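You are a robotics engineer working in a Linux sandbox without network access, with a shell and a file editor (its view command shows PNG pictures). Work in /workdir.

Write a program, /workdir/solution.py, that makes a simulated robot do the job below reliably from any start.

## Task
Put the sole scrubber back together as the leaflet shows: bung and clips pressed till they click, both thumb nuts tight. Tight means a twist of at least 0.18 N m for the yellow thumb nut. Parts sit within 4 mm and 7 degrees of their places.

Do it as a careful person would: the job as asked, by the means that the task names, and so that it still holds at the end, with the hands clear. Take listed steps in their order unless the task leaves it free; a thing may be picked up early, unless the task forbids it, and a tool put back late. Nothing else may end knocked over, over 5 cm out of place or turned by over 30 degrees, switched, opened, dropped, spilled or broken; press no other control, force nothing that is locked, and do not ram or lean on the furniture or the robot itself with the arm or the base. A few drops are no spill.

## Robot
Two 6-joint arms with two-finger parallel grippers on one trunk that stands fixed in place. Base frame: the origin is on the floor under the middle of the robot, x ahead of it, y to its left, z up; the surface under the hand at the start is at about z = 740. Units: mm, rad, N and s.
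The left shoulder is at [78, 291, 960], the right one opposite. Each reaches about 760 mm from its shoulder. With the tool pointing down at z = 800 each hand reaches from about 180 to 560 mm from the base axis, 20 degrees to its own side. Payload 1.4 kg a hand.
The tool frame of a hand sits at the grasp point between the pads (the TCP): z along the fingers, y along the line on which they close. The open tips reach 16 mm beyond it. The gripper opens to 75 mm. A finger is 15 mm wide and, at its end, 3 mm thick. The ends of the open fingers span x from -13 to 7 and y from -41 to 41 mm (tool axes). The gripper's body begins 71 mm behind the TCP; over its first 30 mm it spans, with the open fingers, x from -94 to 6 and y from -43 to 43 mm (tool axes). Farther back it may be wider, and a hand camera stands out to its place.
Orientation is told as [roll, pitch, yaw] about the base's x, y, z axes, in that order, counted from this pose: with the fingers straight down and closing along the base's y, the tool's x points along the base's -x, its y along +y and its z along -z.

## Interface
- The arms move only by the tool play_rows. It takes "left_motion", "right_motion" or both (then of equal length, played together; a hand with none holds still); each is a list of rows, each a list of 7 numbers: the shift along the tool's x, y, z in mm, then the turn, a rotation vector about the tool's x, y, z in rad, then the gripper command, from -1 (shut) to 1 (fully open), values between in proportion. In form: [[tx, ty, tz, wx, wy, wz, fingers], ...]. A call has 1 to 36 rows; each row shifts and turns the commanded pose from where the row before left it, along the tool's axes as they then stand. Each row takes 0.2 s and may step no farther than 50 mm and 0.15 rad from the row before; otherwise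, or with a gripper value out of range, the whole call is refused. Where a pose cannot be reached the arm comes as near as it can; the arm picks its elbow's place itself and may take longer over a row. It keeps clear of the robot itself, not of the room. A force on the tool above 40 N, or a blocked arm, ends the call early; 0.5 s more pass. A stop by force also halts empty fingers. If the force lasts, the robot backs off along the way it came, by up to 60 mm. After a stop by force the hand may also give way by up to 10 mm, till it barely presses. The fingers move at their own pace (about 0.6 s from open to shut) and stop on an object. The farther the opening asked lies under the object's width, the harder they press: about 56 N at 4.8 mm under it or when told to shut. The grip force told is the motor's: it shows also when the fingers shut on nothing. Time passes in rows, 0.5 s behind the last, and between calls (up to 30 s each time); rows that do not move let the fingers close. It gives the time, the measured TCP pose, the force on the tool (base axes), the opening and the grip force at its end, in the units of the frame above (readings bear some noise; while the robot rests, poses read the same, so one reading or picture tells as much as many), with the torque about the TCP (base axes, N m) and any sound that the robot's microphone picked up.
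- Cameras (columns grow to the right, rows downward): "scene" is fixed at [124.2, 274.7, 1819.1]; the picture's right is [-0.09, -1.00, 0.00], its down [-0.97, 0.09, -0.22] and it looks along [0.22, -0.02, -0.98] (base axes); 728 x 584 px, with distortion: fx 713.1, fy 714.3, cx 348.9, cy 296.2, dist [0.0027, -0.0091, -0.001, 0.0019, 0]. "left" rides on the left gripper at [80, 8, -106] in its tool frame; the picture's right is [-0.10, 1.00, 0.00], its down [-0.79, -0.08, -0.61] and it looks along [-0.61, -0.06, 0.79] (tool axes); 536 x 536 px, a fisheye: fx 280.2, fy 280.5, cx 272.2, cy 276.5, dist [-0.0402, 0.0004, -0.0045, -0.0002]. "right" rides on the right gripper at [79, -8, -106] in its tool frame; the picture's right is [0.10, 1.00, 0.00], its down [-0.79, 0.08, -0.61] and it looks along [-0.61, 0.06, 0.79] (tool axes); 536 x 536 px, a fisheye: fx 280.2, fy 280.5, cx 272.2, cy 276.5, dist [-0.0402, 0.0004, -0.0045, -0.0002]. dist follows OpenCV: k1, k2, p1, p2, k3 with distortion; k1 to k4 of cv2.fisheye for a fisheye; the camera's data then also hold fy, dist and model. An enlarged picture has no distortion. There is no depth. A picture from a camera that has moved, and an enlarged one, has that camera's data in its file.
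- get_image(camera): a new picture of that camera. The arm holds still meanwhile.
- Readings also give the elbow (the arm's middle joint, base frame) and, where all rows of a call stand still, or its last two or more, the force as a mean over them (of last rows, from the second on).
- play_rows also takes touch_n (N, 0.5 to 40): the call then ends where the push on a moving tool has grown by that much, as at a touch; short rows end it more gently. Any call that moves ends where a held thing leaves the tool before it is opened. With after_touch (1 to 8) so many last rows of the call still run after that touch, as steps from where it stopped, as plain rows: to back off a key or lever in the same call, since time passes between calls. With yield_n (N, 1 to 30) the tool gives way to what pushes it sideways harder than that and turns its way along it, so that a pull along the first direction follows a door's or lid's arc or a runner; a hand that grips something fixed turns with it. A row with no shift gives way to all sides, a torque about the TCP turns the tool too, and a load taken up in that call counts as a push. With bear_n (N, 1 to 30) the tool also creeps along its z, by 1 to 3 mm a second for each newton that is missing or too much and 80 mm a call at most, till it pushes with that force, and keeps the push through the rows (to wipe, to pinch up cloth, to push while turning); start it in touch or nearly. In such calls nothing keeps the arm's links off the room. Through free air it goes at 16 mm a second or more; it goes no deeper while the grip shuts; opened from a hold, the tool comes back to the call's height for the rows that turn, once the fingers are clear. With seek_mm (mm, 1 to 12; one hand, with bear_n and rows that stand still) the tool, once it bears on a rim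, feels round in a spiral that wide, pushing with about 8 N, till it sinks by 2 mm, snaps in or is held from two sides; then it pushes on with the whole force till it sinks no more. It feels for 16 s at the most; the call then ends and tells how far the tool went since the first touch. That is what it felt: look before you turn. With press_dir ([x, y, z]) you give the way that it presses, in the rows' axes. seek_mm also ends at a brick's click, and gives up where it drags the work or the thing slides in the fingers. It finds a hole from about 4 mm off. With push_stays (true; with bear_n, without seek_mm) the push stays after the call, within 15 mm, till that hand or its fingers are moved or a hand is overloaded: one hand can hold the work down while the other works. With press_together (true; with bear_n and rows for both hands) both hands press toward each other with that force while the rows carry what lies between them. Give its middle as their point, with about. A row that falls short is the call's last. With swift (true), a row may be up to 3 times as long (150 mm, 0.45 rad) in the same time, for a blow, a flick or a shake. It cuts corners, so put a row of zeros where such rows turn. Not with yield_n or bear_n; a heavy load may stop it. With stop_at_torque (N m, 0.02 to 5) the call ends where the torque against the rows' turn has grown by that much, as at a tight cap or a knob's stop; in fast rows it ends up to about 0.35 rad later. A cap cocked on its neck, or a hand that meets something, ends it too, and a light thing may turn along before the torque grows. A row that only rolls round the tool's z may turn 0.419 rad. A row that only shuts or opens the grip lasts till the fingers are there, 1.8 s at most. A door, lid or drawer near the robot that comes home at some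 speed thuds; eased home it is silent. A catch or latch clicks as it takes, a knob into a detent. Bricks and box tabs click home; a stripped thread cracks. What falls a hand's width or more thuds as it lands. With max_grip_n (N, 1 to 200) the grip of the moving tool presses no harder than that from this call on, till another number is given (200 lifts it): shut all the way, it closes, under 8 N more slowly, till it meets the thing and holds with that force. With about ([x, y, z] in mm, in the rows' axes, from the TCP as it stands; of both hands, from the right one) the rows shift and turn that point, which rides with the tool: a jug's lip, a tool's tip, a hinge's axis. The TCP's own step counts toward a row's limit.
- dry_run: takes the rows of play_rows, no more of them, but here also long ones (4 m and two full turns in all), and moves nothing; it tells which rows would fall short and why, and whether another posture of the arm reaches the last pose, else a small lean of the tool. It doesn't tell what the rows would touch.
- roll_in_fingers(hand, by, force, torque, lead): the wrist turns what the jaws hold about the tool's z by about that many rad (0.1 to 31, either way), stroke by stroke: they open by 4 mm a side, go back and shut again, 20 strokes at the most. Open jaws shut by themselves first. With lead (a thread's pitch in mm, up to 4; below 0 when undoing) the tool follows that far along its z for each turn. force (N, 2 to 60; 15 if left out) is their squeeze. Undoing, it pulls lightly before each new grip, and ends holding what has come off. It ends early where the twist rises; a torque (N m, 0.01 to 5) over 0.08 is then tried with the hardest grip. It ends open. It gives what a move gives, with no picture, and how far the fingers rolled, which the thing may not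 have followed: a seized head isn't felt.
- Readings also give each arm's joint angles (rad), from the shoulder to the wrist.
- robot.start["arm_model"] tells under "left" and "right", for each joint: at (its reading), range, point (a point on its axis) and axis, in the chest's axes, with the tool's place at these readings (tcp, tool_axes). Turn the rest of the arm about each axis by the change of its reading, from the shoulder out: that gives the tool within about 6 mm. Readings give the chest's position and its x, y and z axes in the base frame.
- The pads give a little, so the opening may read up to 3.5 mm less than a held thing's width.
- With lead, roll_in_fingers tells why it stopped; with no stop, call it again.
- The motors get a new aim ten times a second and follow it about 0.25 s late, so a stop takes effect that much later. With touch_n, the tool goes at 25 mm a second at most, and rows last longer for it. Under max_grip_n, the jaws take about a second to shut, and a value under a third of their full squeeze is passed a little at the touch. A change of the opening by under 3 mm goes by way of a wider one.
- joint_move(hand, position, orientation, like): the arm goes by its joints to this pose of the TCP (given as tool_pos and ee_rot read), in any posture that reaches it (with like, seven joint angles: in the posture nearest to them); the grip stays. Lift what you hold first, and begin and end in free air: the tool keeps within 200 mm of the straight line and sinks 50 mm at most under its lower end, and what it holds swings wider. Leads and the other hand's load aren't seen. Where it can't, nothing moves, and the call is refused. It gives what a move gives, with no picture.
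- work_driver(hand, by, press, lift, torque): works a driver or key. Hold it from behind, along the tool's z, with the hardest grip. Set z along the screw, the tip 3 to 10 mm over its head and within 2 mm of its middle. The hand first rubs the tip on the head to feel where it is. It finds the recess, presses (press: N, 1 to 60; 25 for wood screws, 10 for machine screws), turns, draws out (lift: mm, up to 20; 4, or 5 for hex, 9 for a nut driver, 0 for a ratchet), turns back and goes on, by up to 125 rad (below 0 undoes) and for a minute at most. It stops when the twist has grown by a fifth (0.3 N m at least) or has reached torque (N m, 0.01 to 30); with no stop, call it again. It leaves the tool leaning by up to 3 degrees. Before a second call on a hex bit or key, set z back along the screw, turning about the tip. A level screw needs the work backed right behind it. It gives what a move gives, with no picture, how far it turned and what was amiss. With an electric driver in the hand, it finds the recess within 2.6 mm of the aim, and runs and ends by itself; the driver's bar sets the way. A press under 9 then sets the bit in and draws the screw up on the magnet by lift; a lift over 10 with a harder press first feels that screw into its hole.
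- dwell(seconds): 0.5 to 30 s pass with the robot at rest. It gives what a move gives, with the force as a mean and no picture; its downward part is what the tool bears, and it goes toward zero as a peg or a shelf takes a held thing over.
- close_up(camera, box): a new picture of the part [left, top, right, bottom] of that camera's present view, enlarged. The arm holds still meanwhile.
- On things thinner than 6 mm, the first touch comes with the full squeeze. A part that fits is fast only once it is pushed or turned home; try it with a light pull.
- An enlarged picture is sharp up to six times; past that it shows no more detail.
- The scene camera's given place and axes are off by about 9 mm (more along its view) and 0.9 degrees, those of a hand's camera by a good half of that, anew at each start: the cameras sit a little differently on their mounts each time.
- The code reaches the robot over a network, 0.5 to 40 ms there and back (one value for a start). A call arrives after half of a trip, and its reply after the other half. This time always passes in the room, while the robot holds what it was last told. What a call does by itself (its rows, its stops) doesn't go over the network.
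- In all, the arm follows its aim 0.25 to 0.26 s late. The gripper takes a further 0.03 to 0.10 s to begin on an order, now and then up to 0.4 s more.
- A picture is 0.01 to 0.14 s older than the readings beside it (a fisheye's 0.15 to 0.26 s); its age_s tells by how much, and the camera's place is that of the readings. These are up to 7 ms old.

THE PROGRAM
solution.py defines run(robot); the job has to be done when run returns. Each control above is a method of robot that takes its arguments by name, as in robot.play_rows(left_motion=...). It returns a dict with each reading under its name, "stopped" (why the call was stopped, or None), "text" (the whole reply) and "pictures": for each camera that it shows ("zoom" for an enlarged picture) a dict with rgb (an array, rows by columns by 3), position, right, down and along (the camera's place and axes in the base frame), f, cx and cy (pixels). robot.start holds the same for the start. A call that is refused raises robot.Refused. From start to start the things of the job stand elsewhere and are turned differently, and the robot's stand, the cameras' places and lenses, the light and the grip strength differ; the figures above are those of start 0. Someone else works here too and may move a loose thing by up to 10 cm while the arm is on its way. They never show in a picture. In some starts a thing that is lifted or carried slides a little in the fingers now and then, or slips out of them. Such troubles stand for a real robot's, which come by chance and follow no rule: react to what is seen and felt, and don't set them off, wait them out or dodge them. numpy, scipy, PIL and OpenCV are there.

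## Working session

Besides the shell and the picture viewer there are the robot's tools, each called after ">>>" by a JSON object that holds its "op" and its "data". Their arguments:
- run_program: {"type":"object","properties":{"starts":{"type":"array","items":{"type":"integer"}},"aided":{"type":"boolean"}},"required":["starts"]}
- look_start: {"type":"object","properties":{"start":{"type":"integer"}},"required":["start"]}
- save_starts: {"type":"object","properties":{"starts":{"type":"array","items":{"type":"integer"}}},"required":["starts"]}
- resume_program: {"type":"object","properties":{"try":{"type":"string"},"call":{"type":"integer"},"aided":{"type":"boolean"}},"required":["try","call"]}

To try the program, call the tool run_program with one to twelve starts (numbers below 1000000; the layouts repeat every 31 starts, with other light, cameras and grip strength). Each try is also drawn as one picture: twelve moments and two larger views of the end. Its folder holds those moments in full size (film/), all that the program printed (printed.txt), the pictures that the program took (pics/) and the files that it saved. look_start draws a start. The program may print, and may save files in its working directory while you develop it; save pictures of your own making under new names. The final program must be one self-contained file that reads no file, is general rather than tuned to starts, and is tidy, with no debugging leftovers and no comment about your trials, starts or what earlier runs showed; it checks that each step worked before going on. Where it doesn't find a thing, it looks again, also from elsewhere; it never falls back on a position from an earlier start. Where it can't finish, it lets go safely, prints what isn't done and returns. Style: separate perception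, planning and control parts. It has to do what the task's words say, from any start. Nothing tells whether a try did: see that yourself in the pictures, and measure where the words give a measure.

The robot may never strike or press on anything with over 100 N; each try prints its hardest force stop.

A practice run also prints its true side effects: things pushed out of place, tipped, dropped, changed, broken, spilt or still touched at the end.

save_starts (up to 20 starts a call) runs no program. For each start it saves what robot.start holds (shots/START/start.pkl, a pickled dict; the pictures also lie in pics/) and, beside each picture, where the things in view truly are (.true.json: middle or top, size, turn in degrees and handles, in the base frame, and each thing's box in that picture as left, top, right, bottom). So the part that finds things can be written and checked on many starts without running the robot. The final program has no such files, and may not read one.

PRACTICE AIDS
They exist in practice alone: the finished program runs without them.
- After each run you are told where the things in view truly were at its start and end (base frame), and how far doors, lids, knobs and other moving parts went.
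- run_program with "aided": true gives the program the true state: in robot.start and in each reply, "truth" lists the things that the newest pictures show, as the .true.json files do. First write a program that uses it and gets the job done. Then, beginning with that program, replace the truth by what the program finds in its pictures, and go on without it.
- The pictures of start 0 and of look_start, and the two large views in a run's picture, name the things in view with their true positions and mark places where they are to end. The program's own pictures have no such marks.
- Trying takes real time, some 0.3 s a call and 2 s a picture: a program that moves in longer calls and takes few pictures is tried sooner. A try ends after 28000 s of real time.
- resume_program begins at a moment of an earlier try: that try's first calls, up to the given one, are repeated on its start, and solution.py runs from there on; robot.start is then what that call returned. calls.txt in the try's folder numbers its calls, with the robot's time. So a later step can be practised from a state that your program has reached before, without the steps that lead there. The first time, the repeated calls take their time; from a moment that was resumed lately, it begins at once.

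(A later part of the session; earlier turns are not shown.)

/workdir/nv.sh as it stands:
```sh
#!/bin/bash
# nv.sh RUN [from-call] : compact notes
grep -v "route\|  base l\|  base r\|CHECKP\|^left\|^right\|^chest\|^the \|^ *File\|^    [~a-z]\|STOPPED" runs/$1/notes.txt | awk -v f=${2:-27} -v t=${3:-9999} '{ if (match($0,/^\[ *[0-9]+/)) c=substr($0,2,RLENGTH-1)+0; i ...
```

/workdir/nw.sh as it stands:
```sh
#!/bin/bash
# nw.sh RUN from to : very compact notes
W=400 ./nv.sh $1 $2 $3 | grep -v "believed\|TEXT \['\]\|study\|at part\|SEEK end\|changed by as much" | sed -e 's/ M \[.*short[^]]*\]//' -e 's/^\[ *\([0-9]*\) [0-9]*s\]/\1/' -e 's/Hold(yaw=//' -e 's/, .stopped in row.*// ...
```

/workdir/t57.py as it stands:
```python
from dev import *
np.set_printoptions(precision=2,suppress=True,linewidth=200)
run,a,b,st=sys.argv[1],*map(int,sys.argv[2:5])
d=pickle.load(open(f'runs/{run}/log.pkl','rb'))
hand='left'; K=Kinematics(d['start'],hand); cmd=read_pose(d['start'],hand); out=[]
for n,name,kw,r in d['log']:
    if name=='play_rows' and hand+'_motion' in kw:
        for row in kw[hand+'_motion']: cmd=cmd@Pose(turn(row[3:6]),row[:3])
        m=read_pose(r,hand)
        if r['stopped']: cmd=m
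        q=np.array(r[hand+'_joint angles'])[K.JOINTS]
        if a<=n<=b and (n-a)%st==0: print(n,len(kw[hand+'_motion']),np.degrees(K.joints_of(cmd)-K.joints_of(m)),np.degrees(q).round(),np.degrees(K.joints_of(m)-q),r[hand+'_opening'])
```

```bash
cd /workdir
WW=170 ./nw.sh 017_start1 270 400 | grep -v TRUE | head -70
```

```text
270 PLAN axle clip [215. -12. -58.45] cost 0.1 ('right', 15, 48.0, 28) [ 66. -39. 0.]
273 rest axle clip share 0.83 amount 180 [-0.03 -0.09 5.45] [-0.74 1.45 -2.31]
276 gripped 27.0 of 28 [ 2.45 -0.75 1.07] 56.3
281 held axle clip share 0.92 amount 116 [-0.14 -0.57 0.57] [-0.56 -0.28 2.17]
284 settled off [-0.16 -0.43 21.04] rot [-0.29 0.06 -0.17] F [-0.4, 0.0, -0.6] ['snap']
285 entered off [-2.15 0.08 8.65] rot [-0.19 0.11 0.04] F [-0.5, 0.7, 1.0] ['snap']
286 TEXT ['heard: snap']
286 lowered off [-2.04 0.7 -0.3 ] rot [0.01 0.23 0.26] F [0.6, 1.6, 3.6] ['snap']
287 relaxed off [-2.23 1. 0.2 ] rot [0.06 0.24 0.41] F [0.0, -1.1, -2.9] ['snap']
292 done axle clip share 0.77 amount 121 [-0.68 -1.8 0.41] [-0.98 -0.29 -0.38]
292 PLAN side brush [299.6 -49.65 -44.5 ] cost 0.0 ('right', 15, 75.0, 55) [85. 50.25 4. ]
292 PLAN side brush [ 46.55 142.7 -44.5 ] cost 0.8 ('right', 22, 67.0, 55) [85. 50.25 4. ]
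295 rest side brush share 0.69 amount 145 [-0.01 -0.04 -0.07] [-0.27 0.33 2.22]
302 gripped 55.2 of 55 [-1.73 0.17 0.57] 56.2
305 TEXT ['stopped in row 15 (right hand): the held thing left the tool']
305 RECOVER right 0.0 [117.75 11.48 148.31]
310 side brush [ 48. 140.] yaw 0 lean 0 s 0.84; [137. 33.] yaw -5 lean 90 s 0.63;
312 side brush [ 47. 143.] yaw 0 lean 0 s 0.82; [176. 29.] yaw 0 lean 0 s 0.63; [137. 33.] yaw -5 lean 90 s 0.63;
314 overview 0.79 174 [ 0.01 0.01 -0.03 16.28 -18.59 3.27]
316 side brush [ 49. 142.] yaw 0 lean 0 s 0.83; [177. 30.] yaw 0 lean 0 s 0.65; [-362. 76.] yaw -145 lean 90 s 0.63; [137. 33.] yaw -5 lean 90 s 0.63; [104. -51.] yaw 155
318 side brush [177. 30.] yaw 0 lean 0 s 0.83; [ 47. 139.] yaw 0 lean 0 s 0.82; [-362. 76.] yaw -145 lean 90 s 0.63; [137. 33.] yaw -5 lean 90 s 0.63; [104. -51.] yaw 155
318 PLAN side brush [177.05 29.65 -44.5 ] cost 0.1 ('right', 15, 75.0, 55) [85. 50.25 4. ]
318 PLAN side brush [ 46.55 139.4 -44.5 ] cost 0.8 ('left', 22, 67.0, 55) [85. 50.25 4. ]
321 rest side brush share 0.76 amount 130 [-2.48 1.83 2.09] [-2.39 -1.9 2.95]
327 gripped 56.1 of 55 [-0.64 3.46 -2.33] 56.3
332 held side brush share 0.51 amount 106 [ 1. -0.44 0.16] [-0.15 1.36 -1.45]
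336 settled off [ 1.42 -1.55 71.04] rot [-0.22 -0.21 -0.07] F [-2.9, -0.3, -1.9] ['snap']
337 entered off [-1.08 -0.13 57.19] rot [-0.13 0.3 0.1 ] F [-0.3, 0.5, 1.2] ['snap']
338 lowered off [-0.07 -0.78 0.41] rot [-0.54 -0.01 0.1 ] F [1.7, 0.7, 6.4] []
339 relaxed off [-0.29 -0.48 1.01] rot [-0.54 -0.01 0.1 ] F [-2.9, -1.9, -1.3] []
344 done side brush share 0.56 amount 102 [ 0.03 -0.06 0.02] [-0.47 0.03 0.36]
344 PLAN side brush [ 46.55 139.4 -44.5 ] cost 1.7 ('left', 22, 75.0, 55) [-85. 50.25 4. ]
348 rest side brush share 0.55 amount 88 [ 0.03 -0.06 -1.05] [-0.71 -1.2 0.72]
357 PLAN side brush [ 51.63 140.52 -43.78] cost 1.9 ('left', 22, 75.0, 55) [-85. 50.25 4. ]
360 rest side brush share 0.65 amount 110 [ 0.02 -0.08 -3.42] [ 1. 2.25 -0.09]
367 gripped 55.8 of 55 [3.01 0.73 0.88] 56.0
372 held side brush share 0.21 amount 42 [11.42 -6.65 0.16] [ 1.71 4.2 -19.57]
375 held side brush share 0.44 amount 90 [-12.22 7.68 -0.32] [-2.39 -4.51 -2.94]
378 held side brush share 0.47 amount 98 [ 0.02 0.02 -0. ] [-0.03 0.06 -0.04]
382 settled off [ 5.43 7.22 80.95] rot [ 1.17 -1.1 0.04] F [0.5, 0.5, 1.1] []
383 entered off [ 4.06 0.93 67.8 ] rot [ 0.4 -0.57 -0.23] F [-0.3, -0.4, 8.9] []
389 settled off [ 4.59 9.62 87.8 ] rot [ 1.77 -0.66 0.03] F [-0.6, 1.6, -1.8] []
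390 entered off [-0.65 -1.52 55.02] rot [-0.23 0.08 0.08] F [0.1, 0.4, 0.8] []
391 lowered off [-0.02 -0.55 0.3 ] rot [ 0.74 -0.02 0.04] F [0.8, -1.1, 6.9] []
392 relaxed off [-0.46 0.16 1.23] rot [0.92 0.09 0.1 ] F [1.7, -0.3, -1.1] []
397 done side brush share 0.46 amount 68 [-0.17 -0.23 -0. ] [-0.29 0.68 0.81]
397 PLAN thumb nut [ 16.94 -142.94 -63.98] cost 1.6 ('left', 15, 37.0, 30) [-85. 50.25 66. ]
397 PLAN thumb nut [ 162.13 -130.94 -63.98] cost 0.2 ('left', 0, 50.0, 30) [-85. 50.25 66. ]
400 rest thumb nut share 0.75 amount 126 [-0.08 -0.01 -0.24] [0.38 0.24 0.43]
```

```bash
cd /workdir && WW=150 ./nw.sh 017_start1 400 440 | grep -v TRUE | head -30; python3 t57.py 017_start1 345 425 1 | cut -c1-75
```

```text
400 rest thumb nut share 0.75 amount 126 [-0.08 -0.01 -0.24] [0.38 0.24 0.43]
409 PLAN thumb nut [ 164.38 -128.82 -63.55] cost 0.1 ('left', 15, 50.0, 30) [-85. 50.25 66. ]
409 PLAN thumb nut [ 16.94 -142.94 -63.98] cost 1.6 ('left', 15, 37.0, 30) [-85. 50.25 66. ]
412 rest thumb nut share 0.74 amount 121 [-0.11 -0.02 -0.27] [-0.02 0.32 0.62]
421 PLAN thumb nut [ 163.42 -129.42 -63.35] cost 0.1 ('left', 15, 50.0, 30) [-85. 50.25 66. ]
421 PLAN thumb nut [ 16.94 -142.94 -63.98] cost 1.6 ('left', 15, 37.0, 30) [-85. 50.25 66. ]
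424 rest thumb nut share 0.81 amount 108 [-0.1 -0.03 -0.28] [1.72 1.13 0.93]
433 PLAN thumb nut [ 16.94 -142.94 -63.98] cost 1.6 ('left', 15, 37.0, 30) [-85. 50.25 66. ]
433 PLAN thumb nut [ 164.2 -129.2 -63.04] cost 0.1 ('left', 15, 50.0, 30) [-85. 50.25 66. ]
436 rest thumb nut share 0.84 amount 93 [-0.1 -0.02 -0.8 ] [0.2 0.34 0.41]
346 34 [-9.34  9.95 -6.64  0.17  1.58  0.67] [ 39.  53.  63.  39. 101.  21.
349 8 [-9.65 10.37 -7.5   0.93  0.69  0.02] [ 39.  56.  66.  34. 100.  19.]
350 2 [-9.78 10.06 -7.25  0.52  1.7   0.28] [ 38.  57.  65.  34. 101.  18.]
351 2 [-9.75  7.86 -6.21  0.67  0.99  0.6 ] [ 37.  57.  63.  34. 100.  19.]
352 4 [-9.53 10.46 -6.68  1.05  1.56  0.49] [ 38.  58.  65.  34. 100.  19.]
353 2 [-9.84  9.93 -7.17  0.84  1.65  0.12] [ 37.  58.  63.  34. 101.  18.]
354 3 [-9.7   7.94 -6.57  0.83  1.    0.62] [ 37.  56.  62.  35. 100.  18.]
355 2 [-9.69  7.93 -6.51  0.77  1.    0.62] [ 37.  56.  62.  35. 100.  18.]
356 3 [-9.58  8.41 -5.49  0.7   1.46  0.5 ] [ 37.  56.  62.  35. 100.  18.]
357 9 [-9.06  7.62 -4.53  0.37  1.7   1.04] [ 38.  50.  64.  41. 101.  19.]
358 2 [-9.14  8.25 -5.29  0.26  1.58  0.9 ] [ 38.  50.  65.  41. 101.  19.]
361 7 [-9.72 10.45 -8.16  1.25  0.94  0.32] [37. 57. 63. 35. 99. 16.] [ 0. 
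362 2 [-9.51  8.76 -7.1   0.81  1.62  0.97] [37. 56. 61. 36. 99. 16.] [ 0.0
363 2 [-9.47  8.79 -7.03  1.17  0.97  0.7 ] [37. 57. 64. 36. 99. 16.] [-0.0
364 4 [-9.6  10.31 -6.83  0.92  0.94  0.76] [37. 58. 64. 34. 99. 16.] [-0.0
365 3 [-9.4   8.05 -7.03  0.7   1.33  0.61] [37. 56. 62. 35. 99. 16.] [ 0.0
366 2 [-9.54 10.67 -6.48  0.92  1.73  0.53] [37. 57. 63. 34. 99. 16.] [ 0.0
367 2 [-9.53 10.65 -6.86  1.02  1.73  0.55] [37. 57. 63. 34. 99. 16.] [ 0.0
368 2 [-9.48  9.22 -6.82  0.77  1.34  0.57] [37. 57. 63. 34. 99. 16.] [-0.0
369 8 [-9.18  7.46 -4.72  0.07  1.64  0.86] [38. 50. 63. 40. 99. 16.] [-0.0
370 18 [-7.89  6.94 -0.72 -3.78  2.81  2.  ] [26. 18. 89. 48. 90. -5.] [ 0.
373 10 [-8.22  6.66 -0.71 -2.38  2.33  2.  ] [28. 32. 64. 71. 92. -5.] [-0.
376 9 [-8.14  4.61  1.88 -4.86  2.29  1.76] [26. 14. 87. 51. 89. -4.] [ 0.0
379 3 [-7.82  5.94  1.   -4.24  2.99  1.72] [26. 15. 91. 48. 90. -4.] [ 0.0
380 2 [-7.89  4.88  1.52 -4.88  2.81  1.13] [27. 13. 92. 46. 91. -4.] [-0.0
381 2 [-7.85  5.11  1.44 -4.72  2.77  1.32] [27. 12. 93. 45. 91. -4.] [ 0.0
382 2 [-7.81  6.12  0.94 -4.29  2.32  1.53] [27. 12. 94. 44. 90. -4.] [ 0.0
383 7 [-8.09  7.56  2.08 -5.87  2.64  1.47] [28. 12. 97. 43. 90. -4.] [ 0.0
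384 3 [-7.92  6.18  0.27 -4.04  2.46  1.4 ] [28. 12. 95. 44. 90. -4.] [ 0.0
385 4 [-7.81  6.41  0.31 -3.76  2.55  1.23] [28. 12. 91. 45. 90. -5.] [ 0.0
386 3 [-8.1   5.72  0.26 -3.44  2.96  1.89] [27. 12. 91. 47. 90. -4.] [ 0.0
387 2 [-8.18  6.07  1.16 -4.47  2.82  1.77] [27. 12. 95. 44. 91. -4.] [ 0.0
388 2 [-8.17  6.1   0.72 -4.09  2.13  1.51] [27. 12. 96. 44. 90. -4.] [-0.0
389 2 [-8.05  6.05  0.58 -4.09  2.73  1.77] [27. 12. 93. 45. 91. -4.] [ 0.0
390 7 [-8.2   7.09  0.64 -4.3   2.11  1.68] [27. 13. 99. 41. 90. -4.] [ 0.0
391 13 [-8.13  8.66  0.58 -2.49  2.41  1.61] [ 28.  15. 110.  27.  91.  -3.
392 3 [-8.16  6.24 -0.21 -4.06  2.18  1.1 ] [ 28.  15. 109.  27.  91.  -4.]
393 2 [-8.19  6.47 -0.53 -3.78  2.26  1.17] [ 28.  14. 110.  27.  91.  -4.]
394 2 [-8.19  6.46 -0.55 -3.76  2.26  1.17] [ 28.  14. 110.  27.  91.  -4.]
395 10 [-8.07  5.04  0.68 -3.43  2.28  1.31] [27. 11. 92. 46. 91. -5.] [-0.
398 20 [-10.52  17.7  -12.86  -1.74  -0.71   0.25] [ 75.  48.  66.  60.  96
401 6 [-10.92  20.   -10.14  -5.08  -1.38   0.4 ] [ 74.  51.  66.  60.  95.
402 2 [-10.87  19.88 -10.61  -5.51  -1.52   0.13] [ 74.  51.  66.  58.  94.
403 2 [-10.85  20.31 -11.63  -4.62  -1.44   0.7 ] [ 72.  51.  66.  56.  93.
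404 4 [-10.71  21.15 -13.93  -3.41  -0.82   0.95] [ 72.  54.  65.  55.  93.
405 2 [-10.79  21.34 -13.3   -3.1   -1.53   1.03] [ 72.  54.  65.  55.  92.
406 2 [-10.87  21.55 -14.32  -3.03  -1.61   1.2 ] [ 72.  55.  65.  55.  92.
407 2 [-10.87  21.55 -14.32  -3.03  -1.61   1.2 ] [ 72.  55.  65.  55.  92.
408 7 [-10.6   17.14  -7.    -6.53  -0.68   0.8 ] [ 72.  48.  68.  58.  92.
409 10 [-10.71  15.07  -4.63  -7.92  -1.18   0.73] [ 71.  52.  49.  69.  91
410 10 [-10.55  16.02  -2.44 -10.76  -0.86   0.56] [ 69.  36.  81.  46.  82
413 7 [-10.39  21.46  -7.05 -10.     0.1    1.29] [ 69.  41.  87.  38.  82.
414 2 [-10.26  20.85  -8.1   -9.46   0.26   1.36] [ 69.  42.  84.  36.  83.
415 2 [-10.27  21.32  -8.68  -9.02  -0.86   1.47] [ 69.  43.  84.  35.  82.
416 4 [-10.13  23.64  -6.03 -10.6   -0.26   1.43] [ 69.  43.  85.  34.  82.
417 2 [-10.01  22.94  -6.45 -10.64   0.3    1.33] [ 69.  45.  81.  32.  83.
418 2 [-10.    23.65  -4.65 -10.68  -0.77   1.02] [ 69.  45.  84.  32.  83.
419 2 [-10.    23.67  -4.69 -10.67  -0.77   1.03] [ 69.  45.  84.  32.  83.
420 4 [-10.13  19.4   -0.01 -12.88  -0.26   1.16] [ 69.  41.  78.  37.  83.
421 11 [-10.31  15.66   6.09 -15.01  -0.62   1.01] [ 69.  39.  66.  48.  82
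422 2 [-10.24  16.78   6.35 -15.76  -0.43   1.13] [ 69.  39.  67.  48.  82.
425 7 [-10.    23.9   -4.85 -10.88   0.06   1.15] [ 69.  45.  83.  34.  82.
```

```bash
cd /workdir && python3 t57.py 017_start1 225 346 1 | cut -c1-85 | tail -8; python3 - <<'EOF'
import pickle
d=pickle.load(open('/workdir/runs/017_start1/log.pkl','rb'))
for n,name,kw,r in d['log']:
    if n in (345,346): print(n,name,{k:(len(v) if isinstance(v,list) else v) for k,v in kw.items()}); print(r['text'][:900]); print([k for k in r])
EOF
grep -a "TEXT" runs/017_*/notes.txt | sed -e 's/.*TEXT//' -e 's/[0-9.]\+/N/g' | sort | uniq -c | sort -rn | cut -c1-260
```

```text
346 34 [-9.34  9.95 -6.64  0.17  1.58  0.67] [ 39.  53.  63.  39. 101.  21.] [-0.02 -
345 play_rows {'right_motion': 27}
time_s: 544.0
left_tool_pos: [185.6, 563.2, 1002.4]
left_ee_rot: [0.042, -0.002, 1.032]
left_force: [0.6, -0.5, 0.5]
left_moment: [0.0, 0.02, -0.02]
left_opening: 54.2
left_grasp_force: 0.1
left_joint angles: [-1.093, 0.243, 0.0, 1.464, 1.431, 1.611, -0.061]
left_elbow: [98.0, 374.0, 1216.1]
right_tool_pos: [160.9, -513.9, 1013.9]
right_ee_rot: [0.0, 0.007, -1.099]
right_force: [1.4, -1.7, 0.7]
right_moment: [0.01, -0.04, 0.01]
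right_opening: 62.3
right_grasp_force: 0.1
right_joint angles: [-1.126, 0.045, 0.0, 1.646, 1.457, 1.571, -0.026]
right_elbow: [74.2, -328.9, 1224.1]
right joints allow a turn about the tool's z of: [2.269, -2.094]
chest position: [0.1, 0.1, 959.9]
chest axes: [[1.0, 0.0, 0.0], [0.0, 1.0, 0.0], [0.0, 0.0, 1.0]]
stops so far: 1
['stopped', 'text', 'time_s', 'left_tool_pos', 'left_ee_rot', 'left_force', 'left_moment', 'left_opening', 'left_grasp_force', 'left_joint angles', 'left_elbow', 'right_tool_pos', 'right_ee_rot', 'right_force', 'right_moment', 'right_opening', 'right_grasp_force', 'right_joint angles', 'right_elbow', "right joints allow a turn about the tool's z of", 'chest position', 'chest axes', 'stops so far', 'truth', 'real_s', 'pictures']
346 play_rows {'left_motion': 34}
time_s: 552.0
left_tool_pos: [491.7, -23.6, 827.7]
left_ee_rot: [0.019, -0.468, -0.271]
left_force: [-5.1, 4.7, -0.2]
left_moment: [0.0, 0.02, -0.01]
left_opening: 75.0
left_grasp_force: 0.1
left_joint angles: [0.675, 0.925, 0.0, 1.107, 0.681, 1.768, 0.367]
left_elbow: [239.9, 155.9, 1119.0]
right_tool_pos: [160.6, -513.7, 1013.8]
right_ee_rot: [0.0, 0.007, -1.099]
right_force: [0.5, -1.3, 0.0]
right_moment: [0.01, 0.0, -0.01]
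right_opening: 62.3
right_grasp_force: 0.1
right_joint angles: [-1.126, 0.044, 0.0, 1.648, 1.457, 1.571, -0.026]
right_elbow: [74.2, -328.9, 1224.1]
left joints allow a turn about the tool's z of: [2.443, -1.745]
chest position: [0.1, 0.1, 959.9]
chest axes: [[1.0, 0.0, 0.0], [0.0, 1.0, 0.0], [0.0, 0.0, 1.0]]
stops so far: 1
['stopped', 'text', 'time_s', 'left_tool_pos', 'left_ee_rot', 'left_force', 'left_moment', 'left_opening', 'left_grasp_force', 'left_joint angles', 'left_elbow', 'right_tool_pos', 'right_ee_rot', 'right_force', 'right_moment', 'right_opening', 'right_grasp_force', 'right_joint angles', 'right_elbow', "left joints allow a turn about the tool's z of", 'chest position', 'chest axes', 'stops so far', 'truth', 'real_s', 'pictures']
     15  ['heard: snap'] {'heard': 'snap'}
     13  ['stopped in row N (left hand): the held thing left the tool; the commanded pose is now the measured one'] {}
     11  ['stopped in row N (left hand): the torque grew by the amount asked; the commanded pose is now the measured one'] {}
     11  ['stopped in row N (left hand): the force on the tool passed its limit at N N (the readings are from after the stop); the commanded pose is now the measured one'] {'stops so far': 'N, the hardest at N N'}
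      2  ['stopped in row N (right hand): the arm was blocked; the commanded pose is now the measured one'] {'stops so far': N}
      2  ['heard: snap'] {'heard': 'snap', 'stops so far': N}
      2  ['heard: pop'] {'heard': 'pop'}
      2  ['heard: pop', 'stopped in row N (left hand): the force on the tool passed its limit at N N (the readings are from after the stop); the commanded pose is now the measured one'] {'heard': 'pop', 'stops so far': 'N, the hardest at N N'}
      1  ['stopped in row N (right hand): the torque grew by the amount asked; the commanded pose is now the measured one'] {'stops so far': N}
      1  ['stopped in row N (right hand): the held thing left the tool; the commanded pose is now the measured one'] {'stops so far': N}
      1  ['stopped in row N (left hand): the torque grew by the amount asked; the commanded pose is now the measured one'] {'stops so far': N}
      1  ['stopped in row N (left hand): the held thing left the tool; the commanded pose is now the measured one'] {'stops so far': N}
```

```bash
cd /workdir && python3 t57.py 017_start1 0 346 1 | cut -c1-85 | tail -7;  grep -a -n "route\|STOPPED\|pop" runs/017_start1/notes.txt | awk -F'[][]' '{split($2,a," "); if (a[1]>150 && a[1]<347) print}' | cut -c1-150
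```

```text
207 2 [-9.03  9.87 -1.85 -2.28  0.47  1.02] [ 46.  23. 111.  29.  80. -45.] [-0.03 -0
208 2 [-9.05  7.41 -2.13 -3.02  0.81  1.07] [ 46.  23. 111.  29.  80. -45.] [ 0.05 -0
209 2 [-9.03  7.27 -2.19 -3.2   1.06  1.04] [ 46.  22. 111.  29.  80. -45.] [ 0.02  0
210 2 [-9.1   7.44 -2.1  -3.29  1.06  0.99] [ 46.  22. 111.  29.  81. -45.] [-0.02  0
211 5 [-9.16  7.25 -1.91 -3.22  1.37  0.81] [ 45.  17. 107.  36.  81. -45.] [ 0.06 -0
214 27 [-6.39 -4.32  7.32 -4.46  3.27  4.19] [-63.  14.  84.  82.  92.  -3.] [ 0.05 -
346 34 [-9.34  9.95 -6.64  0.17  1.58  0.67] [ 39.  53.  63.  39. 101.  21.] [-0.02 -
117:[157  779s] route left 2 0.36
134:[186  899s] route left 4 1.0
140:[198  937s] route left 4 0.63
154:[213 1003s] route left 3 0.99
155:[214 1016s] route right 2 1.0
161:[222 1051s] route right 4 0.5
169:[233 1107s] STOPPED stopped in row 3 (right hand): the arm was blocked; the commanded pose is now the measured one
172:[235 1114s] route right 2 0.5
187:[250 1155s] route right 4 1.0
193:[260 1176s] route right 3 0.68
198:[270 1210s] route right 2 0.89
204:[278 1235s] route right 4 0.5
220:[292 1300s] route right 3 1.0
226:[304 1347s] route right 3 1.0
227:[305 1356s] STOPPED stopped in row 15 (right hand): the held thing left the tool; the commanded pose is now the measured one
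230:[308 1361s] route right 2 1.0
233:[310 1369s] route right 2 1.0
236:[312 1381s] route right 2 1.0
238:[314 1395s] route right 2 1.0
241:[316 1408s] route right 2 1.0
246:[318 1423s] route right 3 1.0
252:[329 1466s] route right 4 0.67
266:[344 1523s] route right 3 1.0
267:[345 1534s] route left 3 0.41
```

```bash
cd /workdir && python3 t57.py 017_start1 140 207 1 | cut -c1-85 | awk 'NR%2'; WW=150 ./nw.sh 017_start1 157 262 | grep -v TRUE | head -60
```

```text
140 21 [-8.89  7.56 -2.77 -2.45  1.48  1.39] [43. 32. 96. 45. 93. 41.] [ 0.01  0.04 -
142 3 [-9.    7.55 -2.39 -1.44  2.07  1.56] [ 43.  25. 100.  46.  94.  41.] [-0.01 -0
144 3 [-8.7   6.72 -2.8  -2.22  0.62  0.99] [43. 36. 82. 59. 91. 39.] [-0.04 -0.01 -0
146 2 [-8.69 11.92 -1.38  1.8   3.86  1.42] [41. 39. 84. 59. 88. 39.] [-0.02  0.04 -0
148 5 [-8.69  7.79 -2.2  -2.04  2.6   1.41] [43. 32. 93. 49. 92. 40.] [-0.03 -0.01 -0
150 6 [-9.25 10.85 -3.55  0.71  3.09  0.81] [41. 40. 81. 61. 89. 39.] [ 0.02 -0.01 -0
152 2 [-9.59  9.81 -5.27  2.05  3.81  1.14] [42. 41. 83. 61. 91. 39.] [ 0.01 -0.08 -0
154 22 [-8.75  9.79 -2.27 -6.67  0.44  1.83] [42. 32. 93. 51. 94. 40.] [ 0.01 -0.04  
156 3 [-9.17 11.58 -1.3  -3.47  1.44  1.4 ] [43. 32. 94. 50. 96. 41.] [ 0.05  0.01  0
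158 2 [-9.11  8.   -3.03 -2.07  0.64  1.08] [42. 30. 90. 54. 92. 39.] [-0.04 -0.01 -0
162 2 [-9.28  6.48 -3.39 -1.88  0.48  1.41] [41. 41. 81. 62. 89. 39.] [-0.    0.   -0
164 2 [-9.3   6.84 -4.34 -1.64  0.29  1.44] [41. 41. 80. 62. 90. 39.] [ 0.02  0.04 -0
166 3 [-9.06  8.64 -3.29 -1.25  1.25  1.36] [42. 36. 92. 52. 89. 40.] [ 0.03  0.02  0
168 5 [-9.61  9.06 -5.15  0.75  1.61  0.65] [41. 42. 81. 63. 90. 39.] [-0.05  0.03 -0
170 3 [-9.33  9.77 -3.54  1.72  2.28  1.32] [42. 41. 83. 62. 89. 38.] [-0.01 -0.11  0
172 21 [-9.11  8.43 -2.69 -3.43  1.34  1.52] [41. 36. 91. 51. 91. 40.] [ 0.03  0.05 -
174 3 [-9.37  7.11 -3.68 -1.14  1.43  1.53] [41. 34. 89. 56. 91. 40.] [ 0.01  0.01  0
176 2 [-8.96  8.98 -4.21 -0.91  0.28  1.63] [42. 43. 79. 63. 90. 40.] [ 0.04 -0.12  0
178 2 [-9.21  9.31 -4.19 -0.65  1.07  1.59] [42. 42. 81. 63. 91. 39.] [-0.06  0.01  0
180 7 [-9.4   9.94 -2.73 -1.72  1.68  0.96] [42. 39. 94. 45. 91. 39.] [ 0.03 -0.12  0
182 2 [-9.16  7.98 -3.99 -0.56  1.05  1.29] [42. 39. 94. 45. 91. 39.] [-0.02 -0.01 -0
184 7 [-9.27  6.96 -3.12 -1.82  0.44  1.15] [41. 34. 87. 58. 90. 39.] [ 0.02  0.04 -0
190 8 [-7.87  6.62 -1.26 -1.93  3.23  2.74] [ -1.  31. 111.  35. 110.  87.] [-0.01 -0
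192 2 [-7.66  5.13 -0.93 -2.24  3.37  2.16] [ -1.  30. 111.  36. 111.  87.] [-0.02 -0
194 2 [-8.15  4.96 -1.14 -2.83  3.4   2.59] [ -1.  31. 110.  34. 111.  87.] [ 0.01 -0
196 2 [-7.7   5.31 -1.05 -2.21  2.95  2.18] [ -1.  31. 112.  33. 110.  86.] [-0.   -0
198 8 [-7.57  4.15 -0.95 -1.81  3.43  2.35] [ -3.  25. 106.  45. 111.  86.] [-0.06 -0
202 4 [-9.38  7.85 -1.87 -3.6   0.53  0.33] [ 46.  19. 108.  34.  80. -44.] [-0.03 -0
204 2 [-9.34  8.71 -2.41 -3.15  1.5   0.45] [ 45.  22. 109.  33.  81. -45.] [-0.    0
206 7 [-8.89  9.09 -2.4  -2.59  0.6   1.07] [ 46.  23. 110.  29.  80. -45.] [ 0.02 -0
160 held sieve share 0.98 amount 212 [ 2.07 -0.01 -0.15] [-0.12 0.27 0.11]
164 settled off [ 2.43 3.94 51.49] rot [-4.39 2.85 0.13] F [-0.4, -1.1, -1.9] ['snap']
165 entered off [ 0.71 -8.66 32.31] rot [-1.61 0.54 0.29] F [2.4, -0.6, 6.1] ['snap']
171 settled off [-3.33 -6.51 42.32] rot [-7.39 4.75 0.1 ] F [-3.3, 0.8, -0.4] ['snap']
172 entered off [-4.1 3.12 33.27] rot [0.34 0.92 0.46] F [2.5, -3.4, 3.1] ['snap']
178 settled off [-10.25 -6.4 40.28] rot [-6.21 5.67 0.15] F [0.3, -0.4, 1.1] ['snap']
179 entered off [ 1.35 1.82 26.08] rot [-0.6 1.77 0.22] F [2.5, -0.3, -0.9] ['snap']
180 lowered off [-2.12 0.67 -0.77] rot [0.19 0.47 0.06] F [3.1, -1.8, 7.5] []
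181 relaxed off [-1.83 0.55 0.12] rot [0.13 0.41 0.07] F [3.0, -2.9, 0.3] []
186 done sieve share 0.99 amount 230 [-0.1 0.12 0.01] [-2.17 -0.49 -1.36]
186 PLAN roller brush [-286.35 54. -39.9 ] cost 0.2 ('left', 15, 67.0, 47) [ 0. -39. 8.]
189 rest roller brush share 0.75 amount 81 [-0.1 2.92 0.24] [-1.04 1.05 -0.84]
196 gripped 46.2 of 47 [ 0.06 1.27 -1. ] 56.4
201 held roller brush share 0.69 amount 76 [-0.1 2.79 -0.23] [-0.34 0.01 1.96]
205 settled off [-3.9 -3.42 15.56] rot [-0.55 0.75 0.02] F [-2.1, 1.4, -0.2] []
206 entered off [ 1.75 -0.74 4.95] rot [ 0.49 -0.39 0.01] F [1.5, 0.2, 0.6] []
207 lowered off [ 1.55 -1.01 1.13] rot [ 0.65 -0.12 -0.02] F [0.9, -1.4, 5.8] []
208 relaxed off [1.54 0.16 4.43] rot [ 1.15 -0.21 -0.01] F [1.9, -1.4, -1.6] []
213 done roller brush share 0.72 amount 75 [ 0.01 0.03 -0.01] [-0.06 0.02 0.08]
213 PLAN axle clip [ 220.43 -134.47 -58.45] cost 3.0 ('right', -7, 48.0, 28) [215. -47. -72.]
213 PLAN axle clip [210.21 18.43 -58.45] cost 0.1 ('right', 15, 48.0, 28) [-66. -39. 0.]
217 rest axle clip share 0.87 amount 226 [ 0.05 -0.08 -0.18] [-0.8 1.23 -1.82]
220 gripped 27.0 of 28 [0.64 0.4 0.38] 55.8
225 held axle clip share 0.88 amount 125 [-0.05 -1.44 0.12] [ 0.63 -0.06 0.92]
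229 settled off [ 0.34 -0.06 21.01] rot [-0.03 -0. 0.03] F [-0.9, -0.2, -0.2] []
230 entered off [ 0.75 -0.19 6.07] rot [0.28 0.24 0.13] F [0.2, -0.7, 1.8] []
231 lowered off [ 2.29 -0.57 -1.14] rot [ 0.14 -0.44 0.07] F [-1.2, -0.6, 5.8] []
232 pressed 26 off [ 5.52 -3.73 -7.73] rot [-0.51 -1.37 0.16] F [-0.9, -1.5, 26.7] []
233 TEXT ['stopped in row 3 (right hand): the arm was blocked']
233 RECOVER right 27.0 [-61.93 -40.25 25.58]
238 held axle clip share 0.95 amount 118 [ 0.01 -0.01 -0. ] [-0.02 -0.06 -0.1 ]
242 settled off [ 0.42 -1.12 22.18] rot [-0.19 -0.08 0.11] F [-2.8, -3.5, -0.3] []
243 entered off [-0.77 -0.07 7.84] rot [0.23 0.53 0.19] F [-0.6, 0.5, 1.7] []
244 TEXT ['heard: snap']
244 lowered off [-1.83 -0.14 -0.68] rot [0.23 0.46 0.22] F [1.4, 1.3, 5.9] ['snap']
245 relaxed off [-2.18 0.09 -0.08] rot [0.27 0.51 0.22] F [2.4, 1.4, 1.2] ['snap']
250 done axle clip share 0.75 amount 83 [-0.04 -0.16 -0.05] [-0.95 -0.34 -0.21]
250 PLAN axle clip [ 220.43 -134.47 -58.45] cost 3.0 ('right', -7, 48.0, 28) [215. -12. -72.]
253 rest axle clip share 0.85 amount 126 [-0.09 0.04 -2.86] [-0.8 -0.3 -1.69]
258 gripped 27.0 of 28 [1.43 0.32 0.73] 55.6
```

```bash
cd /workdir && python3 t57.py 017_start1 0 140 1 | cut -c1-85 | awk '{gsub(/[][]/," "); if ($3*$3>4 || $4*$4>9) print}' | head -12;  WW=150 ./nw.sh 017_start1 36 140 | grep -v TRUE | head -64
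```

```text
46 6  -0.03  6.39  3.65  2.56  0.01 -0.14    47.  30. 111.  23. 102.  44.    0.    0.
56 6  -0.12  6.31  3.93  1.85  0.09 -0.28    47.  31. 111.  24. 102.  44.   -0.03  0.
57 3  -0.09  7.76  4.76  1.92  0.19 -0.25    47.  31. 111.  24. 102.  44.   -0.03  0.
65 6  -0.02  3.18  1.59 -1.19  0.02  0.23    47.  30. 111.  24. 103.  44.    0.03 -0.
67 6  -0.02  6.38  4.    1.91  0.03 -0.      47.  32. 111.  23. 102.  44.   -0.08 -0.
78 14  -6.76  1.89  3.99 -6.32  2.88  4.44   -42.   7. 138.  36.  91.  25.    0.01 -0
81 6  -6.81  2.97  3.   -6.21  3.58  3.8    -43.  13. 142.  26.  92.  27.   -0.08 -0.
82 2  -7.37  2.6   3.3  -6.61  3.62  4.04   -44.  14. 142.  25.  93.  27.    0.03  0.
83 2  -7.27  1.71  3.31 -6.65  3.38  3.99   -45.  14. 143.  24.  94.  28.   -0.01 -0.
84 4  -6.85  3.52  2.68 -6.65  2.65  3.66   -42.  16. 144.  20.  93.  29.    0.04 -0.
85 2  -7.25  2.37  2.48 -6.32  3.65  3.32   -47.  17. 142.  18.  94.  30.   -0.06  0.
86 2  -7.09  1.37  3.24 -6.43  3.62  3.49   -47.  16. 144.  17.  94.  30.   -0.06 -0.
39 held drain bung share 0.73 amount 83 [0.08 0.03 0. ] [-0.46 0.03 0.82]
43 settled off [ 0.43 -0.02 10.06] rot [ 0.05 -0.03 -0.01] F [-1.1, 1.2, 0.0] []
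44 entered off [3.27 2.67 6.86] rot [ 0.6 -0.65 0.03] F [-0.9, 0.7, 6.2] []
45 lowered off [3.4 2.28 7.01] rot [ 0.51 -0.65 -0.01] F [-1.7, 2.3, 2.9] []
46 pressed 26 off [ 3.65 -0.67 3.84] rot [-0.14 -0.59 -0.06] F [-1.3, 1.9, 22.6] []
47 relaxed off [4.67 1.6 7.34] rot [ 0.38 -0.72 -0.11] F [-1.5, 2.0, 1.5] []
53 settled off [ 1.13 1.06 11.43] rot [ 0.14 -0.11 -0.05] F [-0.4, -0.5, -0.2] []
54 entered off [2.8 2.28 7.05] rot [ 0.34 -0.36 0.26] F [-0.2, 0.0, 8.1] []
55 lowered off [2.93 2.18 7.07] rot [ 0.36 -0.34 0.22] F [0.1, 1.4, 4.0] []
56 pressed 26 off [ 2.7 -1.49 3.42] rot [-0.24 -0.09 0.04] F [0.5, 1.0, 22.5] []
57 pressed 32 off [ 2.7 -1.49 3.42] rot [-0.24 -0.09 0.04] F [0.2, 0.9, 23.4] []
58 relaxed off [5.51 2.92 8.88] rot [ 0.62 -0.64 0.06] F [0.5, 0.4, -1.2] []
64 settled off [ 2.98 2.69 13.57] rot [ 0.49 -0.59 -0.16] F [0.1, -0.1, 0.8] []
65 entered off [0.11 0.23 5.63] rot [ 0.28 0.05 -0.06] F [-0.4, 2.1, 4.3] []
66 lowered off [0.23 0.89 6.52] rot [ 0.34 0.16 -0.02] F [-1.8, 2.4, 0.2] []
67 TEXT ['heard: snap']
67 pressed 26 off [-0.04 -1.89 -1.96] rot [-0.52 0.53 -0.03] F [-0.4, 0.5, 17.8] ['snap']
68 relaxed off [ 0.66 -0.28 0.38] rot [-0.11 0.41 -0.07] F [0.0, 0.9, -1.2] ['snap']
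73 done drain bung share 0.98 amount 186 [ 0.05 0.4 -0.02] [-0.22 0.51 0.47]
73 PLAN sieve [-304. -132.5 -64. ] cost 0.2 ('left', 7, 26.0, 6) [ 0. -39. -35.]
77 sieve [-390. -153.] yaw 80 lean 0 s 0.80;
77 PLAN sieve [-390.5 -153. -64. ] cost 2.7 ('left', 0, 26.0, 6) [ 0. -39. -35.]
80 rest sieve share 0.98 amount 226 [ 0.03 0.13 -0.66] [ 0.15 -0.24 1.19]
89 PLAN sieve [-394.83 -151.74 -62.81] cost 2.2 ('left', 0, 26.0, 6) [ 0. -39. -35.]
92 rest sieve share 0.88 amount 206 [0.01 0.11 0.17] [-0.26 0.31 1.32]
101 PLAN sieve [-395.77 -151.09 -62.68] cost 2.1 ('left', 0, 26.0, 6) [ 0. -39. -35.]
104 rest sieve share 0.78 amount 181 [ 0.04 0.08 -0.07] [0.25 0.2 1.18]
113 PLAN sieve [-394.18 -148.88 -62.82] cost 1.7 ('left', 0, 26.0, 6) [ 0. -39. -35.]
116 rest sieve share 0.80 amount 213 [0.07 0.09 0.4 ] [0.17 0.11 1.16]
123 gripped 5.0 of 6 [ 2.54 -1.01 0.03] 55.9
128 held sieve share 0.95 amount 206 [ 0.18 0.01 -0.27] [-0.16 0.3 0.33]
132 settled off [-5.99 -8.76 44.61] rot [-5.82 3.87 -0.07] F [-2.5, 0.8, -0.7] ['snap']
133 entered off [ 4.73 1. 36.85] rot [ 3.1 -0.9 -0.33] F [2.5, -2.4, -0.6] ['snap']
139 settled off [-3.09 -4.03 49.22] rot [-6.73 4.2 0.77] F [-1.7, 0.2, 5.5] ['snap']
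140 entered off [ 2.85 3.42 37.4 ] rot [ 3.5 -1.08 0.03] F [2.1, -2.0, -1.1] ['snap']
```

```bash
cd /workdir && python3 - <<'EOF'
import pickle,glob,re,collections
d=pickle.load(open('/workdir/runs/017_start1/log.pkl','rb'))
for n,name,kw,r in d['log']:
    if n in (78,): print(n,name,{k:(len(v) if isinstance(v,list) else v) for k,v in kw.items()}); print('\n'.join(l for l in r['text'].split('\n') if not l.startswith(('right','truth','chest'))))
c=collections.Counter()
for f in glob.glob('/workdir/runs/017_*/log.pkl'):
    for n,name,kw,r in pickle.load(open(f,'rb'))['log']:
        for l in r['text'].split('\n'):
            c[re.sub(r'[-\d.]+','N',l)[:110]]+=1
for k,v in c.most_common():
    if not k.startswith(('truth','left_','right_')): print(v,k)
EOF
grep -a "^\[ 7[78]" runs/017_start1/notes.txt | cut -c1-150; python3 t57.py 017_start1 70 82 1 | cut -c1-85
```

```text
78 play_rows {'left_motion': 14}
time_s: 141.5
left_tool_pos: [216.5, 420.3, 814.5]
left_ee_rot: [0.03, 0.009, 1.168]
left_force: [0.9, 0.4, 0.4]
left_moment: [-0.01, 0.07, -0.01]
left_opening: 26.0
left_grasp_force: 0.0
left_joint angles: [-0.731, 0.126, 0.0, 2.414, 0.623, 1.593, 0.436]
left_elbow: [99.0, 335.1, 1222.1]
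left hand out of reach, approached as far as the arm can: row 11 (row 11: the arm would meet the robot's body; short by 12.0 mm and 0.087 rad)
left joints allow a turn about the tool's z of: [2.793, -1.047]
2195 time_s: N
2195 chest position: [N, N, N]
2195 chest axes: [[N, N, N], [N, N, N], [N, N, N]]
1609 left joints allow a turn about the tool's z of: [N, N]
586 right joints allow a turn about the tool's z of: [N, N]
336 stops so far: N
317 taken
206 N times; it has an f, cx and cy of its own
25 stops so far: N, the hardest at N N
22 left hand out of reach, approached as far as the arm can: row N (row N: the arm would meet the robot's body; s
17 heard: snap
14 stopped in row N (left hand): the held thing left the tool; the commanded pose is now the measured one
13 stopped in row N (left hand): the force on the tool passed its limit at N N (the readings are from after the s
12 stopped in row N (left hand): the torque grew by the amount asked; the commanded pose is now the measured one
4 heard: pop
2 stopped in row N (right hand): the arm was blocked; the commanded pose is now the measured one
2 left hand out of reach, approached as far as the arm can: row N (row N: the arm can't take that pose from this
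2 left hand out of reach, approached as far as the arm can: row N (row N: joint N at its end (N is at the should
1 stopped in row N (right hand): the torque grew by the amount asked; the commanded pose is now the measured one
1 stopped in row N (right hand): the held thing left the tool; the commanded pose is now the measured one
[ 77  449s]   base left share 0.96 amount 202 True [-0.08  0.4   0.14] [ 1.26 -2.29  0.66] chi 4.9
[ 77  449s] sieve [-390. -153.] yaw 80 lean 0 s 0.80;
[ 77  449s] PLAN sieve [-390.5 -153.   -64. ] cost 2.7 ('left', 0, 26.0, 6) [  0. -39. -35.]
[ 77  450s] route left 2 0.25
70 2 [ 0.08  1.41  0.62 -0.01 -0.14 -0.04] [ 47.  31. 111.  24. 103.  44.] [ 0.   -0.
71 10 [-0.17  0.72  0.9   0.18 -0.55 -0.35] [ 47.  22. 102.  40. 103.  43.] [-0.03 -0
74 21 [-1.49 -0.78  0.43  0.86  2.15 -1.4 ] [-18.  -5. 154.  26.  97.  60.] [-0.14 -0
76 13 [ 0.86  0.77 -1.31  1.45  2.13  0.29] [-13.  -8. 117.  72.  91.  -1.] [ 0.06 -0
78 14 [-6.76  1.89  3.99 -6.32  2.88  4.44] [-42.   7. 138.  36.  91.  25.] [ 0.01 -0
81 6 [-6.81  2.97  3.   -6.21  3.58  3.8 ] [-43.  13. 142.  26.  92.  27.] [-0.08 -0.
82 2 [-7.37  2.6   3.3  -6.61  3.62  4.04] [-44.  14. 142.  25.  93.  27.] [ 0.03  0.
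```

```bash
cd /workdir
sed -i 's/extra = \[l for l in reply\["text"\].split("\\n") if not l.startswith(("left", "right", "time_s", "chest", "stops so", "truth"))\]/extra = [l for l in reply["text"].split("\\n") if "out of reach" in l or not l.startswith(("left", "right", "time_s", "chest", "stops so", "truth"))]/' exp/harness.py && grep -c "out of reach" exp/harness.py; python3 - <<'EOF'
import pickle,glob,re,collections
for f in sorted(glob.glob('/workdir/runs/017_*/log.pkl')):
    k=0
    for n,name,kw,r in pickle.load(open(f,'rb'))['log']:
        for l in r['text'].split('\n'):
            if 'out of reach' in l:
                k+=1; h=l.split()[0]
                if k<7: print(f[18:26],n,len(kw[h+'_motion']),r[h+'_tool_pos'],r[h+'_ee_rot'],l[59:190])
EOF
cat > ins.sh <<'EOF'
#!/bin/bash
# ins.sh RUN : one line per part with its landings
for r in "$@"; do echo "== $r"; grep -a "PLAN\|entered\|lowered\|pressed\|  done\|STOPPED\|out of reach\|set down\|heard: pop\|Error" runs/$r/notes.txt | python3 -c "
import sys,re
line='';last=''
for l in sys.stdin:
    n=l[1:4].strip(); v=re.findall(r'\[([-\d. ]+)\]',l[11:]); v=[round(float(x),1) for x in v[0].split()] if v else []
    if 'PLAN' in l:
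        if last!=n:
            print(line) if line else 0; line=n+' '+l.split('PLAN ')[1].split(' [')[0].split()[-1]+':'
        last=n
    elif 'entered' in l: line+=' E(%g,%g,%g)'%tuple(v)
    elif 'lowered' in l: line+=' L(%g,%g,%g)'%tuple(v)+('*' if 'snap' in l else '')
    elif 'pressed' in l: line+=' P%s:%g'%(l.split('pressed ')[1][:2],v[2])+('*' if 'snap' in l else '')
    elif ' done' in l: line+=' done '+l.split('share ')[1][:4]+' '+str([round(float(x),1) for x in re.findall(r'\[([-\d. ]+)\]',l[11:])[1].split()])
    elif 'STOPPED' in l: line+=' STOP:'+l.split('): ')[1][:14]
    elif 'set down' in l: line+=' setdown'
    elif 'out of reach' in l: line+=' SHORT'
    elif 'pop' in l: line+=' POP'
    else: line+=' '+l.strip()[-60:]
print(line)" | cut -c1-${W:-330}; done
EOF
chmod +x ins.sh; ./ins.sh 017_start0 017_start2 017_start18 017_start21 | sed 's/STOP:the held thing//g; s/STOP:the torque gre//g'
```

```text
1
start1/l 46 6 [325.2, 18.9, 790.2] [-0.044, -0.33, -0.022] ow 5 (row 5: the arm would meet the robot's body; short by 3.0 mm and 0.017 rad)
start1/l 57 3 [324.4, 19.6, 789.7] [-0.035, -0.328, -0.023] ow 1 (row 1: the arm would meet the robot's body; short by 8.0 mm and 0.017 rad)
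start1/l 78 14 [216.5, 420.3, 814.5] [0.03, 0.009, 1.168] ow 11 (row 11: the arm would meet the robot's body; short by 12.0 mm and 0.087 rad)
start1/l 398 20 [208.0, -122.4, 847.6] [0.126, -0.058, -1.632] ow 17 (row 17: the arm would meet the robot's body; short by 20.0 mm and 0.0 rad)
start1/l 401 6 [213.3, -118.1, 832.3] [0.103, -0.029, -1.639] ow 2 (row 2: the arm would meet the robot's body; short by 4.0 mm and 0.0 rad)
start1/l 413 7 [222.6, -113.5, 810.7] [0.038, -0.265, -1.871] ow 5 (row 5: the arm would meet the robot's body; short by 4.0 mm and 0.0 rad)
== 017_start0
24 bung: E(-1.5,-1.3,7.4) L(-1.5,-1.4,7.5) P26:3.6 E(-0.6,-1,7.1) L(-0.7,-1.1,7.2) P26:3.2 P32:-0 E(-0.5,-0.7,7) L(-0.6,-0.6,7.1) P26:2.7 P32:-1.2 E(-0.3,-0.4,6.9) L(-0.5,-0.8,6.8) P26:2.4 P32:-1.9 E(-0,1.2,4.5) L(-0.2,0.8,4.3) P26:-4.5* done 0.97 [-0.5, 0.6, 0.5]
92 sieve: E(-1.6,0,25.5) L(-0,0.3,1.2) done 1.00 [-0.4, 0.7, -0.4]
116 brush: E(0.3,0.9,9.8) E(-0.2,0.8,4.4) L(-0.4,0.7,0.5) done 0.73 [0.0, 0.1, 0.1]
148 clip: E(-0.4,0.5,6.5) L(0.7,-0.3,-1.3) P26:-6.3 P32:-10.8* done 0.83 [0.8, 0.6, -0.7]
173 clip: setdown
196 clip: E(-0.9,0.9,7.8) L(-1,0.8,-0.1)* done 0.80 [-0.3, -0.1, -0.4]
220 brush: E(-0.3,-1.8,54.6) L(-0.2,-0.8,-0.2) done 0.50 [-0.0, -0.2, 0.2]
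243 brush: E(-0.2,-1.2,56.9) L(0.8,-0.7,-0.5) done 0.47 [0.2, -0.1, 0.4]
269 nut: E(-0.4,0.8,0.4) L(-0.3,0.5,0.9) done 0.76 [-0.3, 0.4, 0.8]    done 0.75 [-0.2, 0.1, 0.4]
327 nut: E(0.4,2,5.8) E(0.1,0.1,0.8) L(-0,-0.2,1.2) done 0.84 [-0.0, 0.4, 0.8]  done 0.77 [-0.3, 0.3, 0.4]
393 bottle: E(-1.1,0.7,11.4) L(-1.2,0.6,-0.6) done 0.79 [-0.1, -0.1, 0.1]
== 017_start2
20 bung: E(0.4,0.5,5.3) L(0.1,0.4,5.3) P26:-1* done 0.97 [-0.4, 0.8, 0.2]
43 sieve:
45 sieve: E(-2,-0.5,22.4) L(-0.6,1.3,0.9) done 0.97 [-1.1, 0.9, -0.6]
69 brush: E(-0.6,1.2,4.4) L(-1,0.9,2.5) done 0.78 [0.0, 0.0, 0.1]
95 clip: E(-1.9,0.7,8.2) L(-1.9,0.6,-0.6) P26:-3.5 P32:-8 E(-0.9,-1.6,16) E(-1.3,2,16.1) E(-1.1,-1.7,15.5) E(-2.2,0.8,6.3) L(-2,0.1,-1.9) P26:-4.6 P32:-8.3 E(-4.2,-0.8,16.1) E(1.6,0.4,6.2) L(0.7,0.9,-1.3)* done 0.81 [1.7, 0.5, -1.1]
174 clip: E(2,0.2,7.8) L(0.8,1,0.7)* done 0.90 [0.6, 0.3, 0.5]
199 brush: E(0.6,0.3,55.7) L(-0.4,-0.5,0.3) done 0.52 [-0.3, 0.4, 1.0]
225 brush: 
247 brush: setdown
269 brush: E(0.6,-1.1,56.4) L(0.3,-1,-0.1) done 0.69 [-0.2, -0.1, 0.9]
296 nut: E(0.3,0.8,0.7) L(0.2,0.7,0.9) done 0.73 [0.1, 0.6, 0.7]   done 0.78 [-0.1, 0.2, 0.5]
355 nut: E(0.2,0.9,1.1) L(-0.1,0.6,1.1) done 0.83 [-0.0, 0.6, 0.8]  done 0.76 [-0.0, 0.6, 0.3]
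414 bottle: E(0.9,0.6,10.4) L(0,0.5,-0.1) done 0.79 [-0.7, -0.5, 0.1]
== 017_start18
26 bung: E(-0.1,0.1,5.9) L(-0.2,-0.1,6) P26:-4.5* done 0.98 [-0.4, 0.5, 0.4]
50 sieve: E(0,0.2,26.5) L(-0.4,0.7,0.7) done 1.00 [-0.8, 1.4, -0.1]
74 brush: E(1,0.5,5.7) L(1,0.1,0.6) done 0.77 [0.0, 0.6, 0.1]
99 clip: E(0,0.7,15.5) E(0.8,0.3,15.4) E(0.7,0.9,8.6) L(1,1.1,1.5)* done 0.83 [1.7, 0.6, -0.8]
138 clip: E(-3.6,3.3,18.5) E(-1.6,-0.8,7.3) L(-0.6,-0.6,0.7)* done 0.87 [-0.5, -0.4, 0.3]
173 brush: E(-0.2,0.5,59) L(-0,-0.3,-0.5) done 0.49 [-0.3, -0.3, 0.2]
199 brush: E(-5.8,4.4,69.1) E(0.9,-0.7,55) L(0.8,-1.2,10) STOP:the arm was bl E(1.1,-1.6,49.3) L(1.6,-1.9,-4.3) done 0.44 [0.0, 0.2, 0.8]
239 nut: E(0.3,0.1,0.2) L(0.1,-0.4,-0) done 0.86 [0.0, 0.4, 1.0]   done 0.90 [-0.1, -0.1, 0.5]
301 nut: E(-1.8,4.9,6.2) E(-2.7,4.8,6.1) E(-0.7,0.3,0.8) L(-0.7,-0,1.2) done 0.73 [-0.5, 0.2, 0.7]  done 0.83 [0.2, -0.1, 0.6]
377 bottle: E(-0.2,0.3,9.9) L(-0.3,0.1,0.1) done 0.74 [0.0, -0.7, 0.2]
== 017_start21
26 bung: E(0.4,0.6,5.8) L(0.3,0.4,5.9) P26:-1.7* done 0.98 [-0.0, 0.5, 0.5]
53 sieve: E(-1,0.8,26.6) L(-0.1,1.2,1.5) done 1.00 [-0.8, 1.4, -0.2]
76 brush: E(0.5,0.8,3.5) L(0.1,0.8,0.9) done 0.73 [-0.0, 0.4, 0.1]
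100 clip: E(-2,0.8,15.9) E(-3.4,-0.8,10.7) L(-1.2,-0.3,1.8) P26:-6.5* POP E(-0.4,-0.2,6.8) L(-1,-0.1,-0.3) P26:-5.5* done 0.78 [-0.8, -0.8, 0.1]
149 clip: E(-1,1.2,17) E(-2.8,0.8,16.6) E(0.4,1.8,6) L(-0.1,1.9,-0.1)* POP E(-0.6,-0.6,6.1) L(-0.6,0.6,-0.6)* done 0.89 [-2.1, -0.2, -0.3]
199 brush: E(0.5,-0.1,56.3) L(0.2,-1,-0.3) done 0.52 [-0.7, -0.2, 0.8]
223 brush: E(-1.3,0.7,56.9) L(-1.2,0.2,-0.6) done 0.48 [0.2, 0.2, 0.7]
252 nut: E(-3.2,4.2,6.2) E(-1.3,1,5.3) E(-1.2,0.9,5.2) E(-0.5,-0,0.6) L(-0.2,-0.6,0.2) done 0.83 [-0.4, -0.0, 0.6]     done 0.82 [-0.2, 0.4, 0.2]
337 nut: E(-0.2,2.1,6) E(-0.2,0.3,0.5) L(-0.1,0.3,0.8) done 0.75 [-0.3, 0.2, 0.9]   done 0.82 [-0.3, 0.3, 0.2]
400 bottle: E(1.2,-1.3,18.7) E(-0.4,0,9.2) L(-0.3,0.1,-0.5) done 0.69 [0.3, -0.5, -0.4]
```

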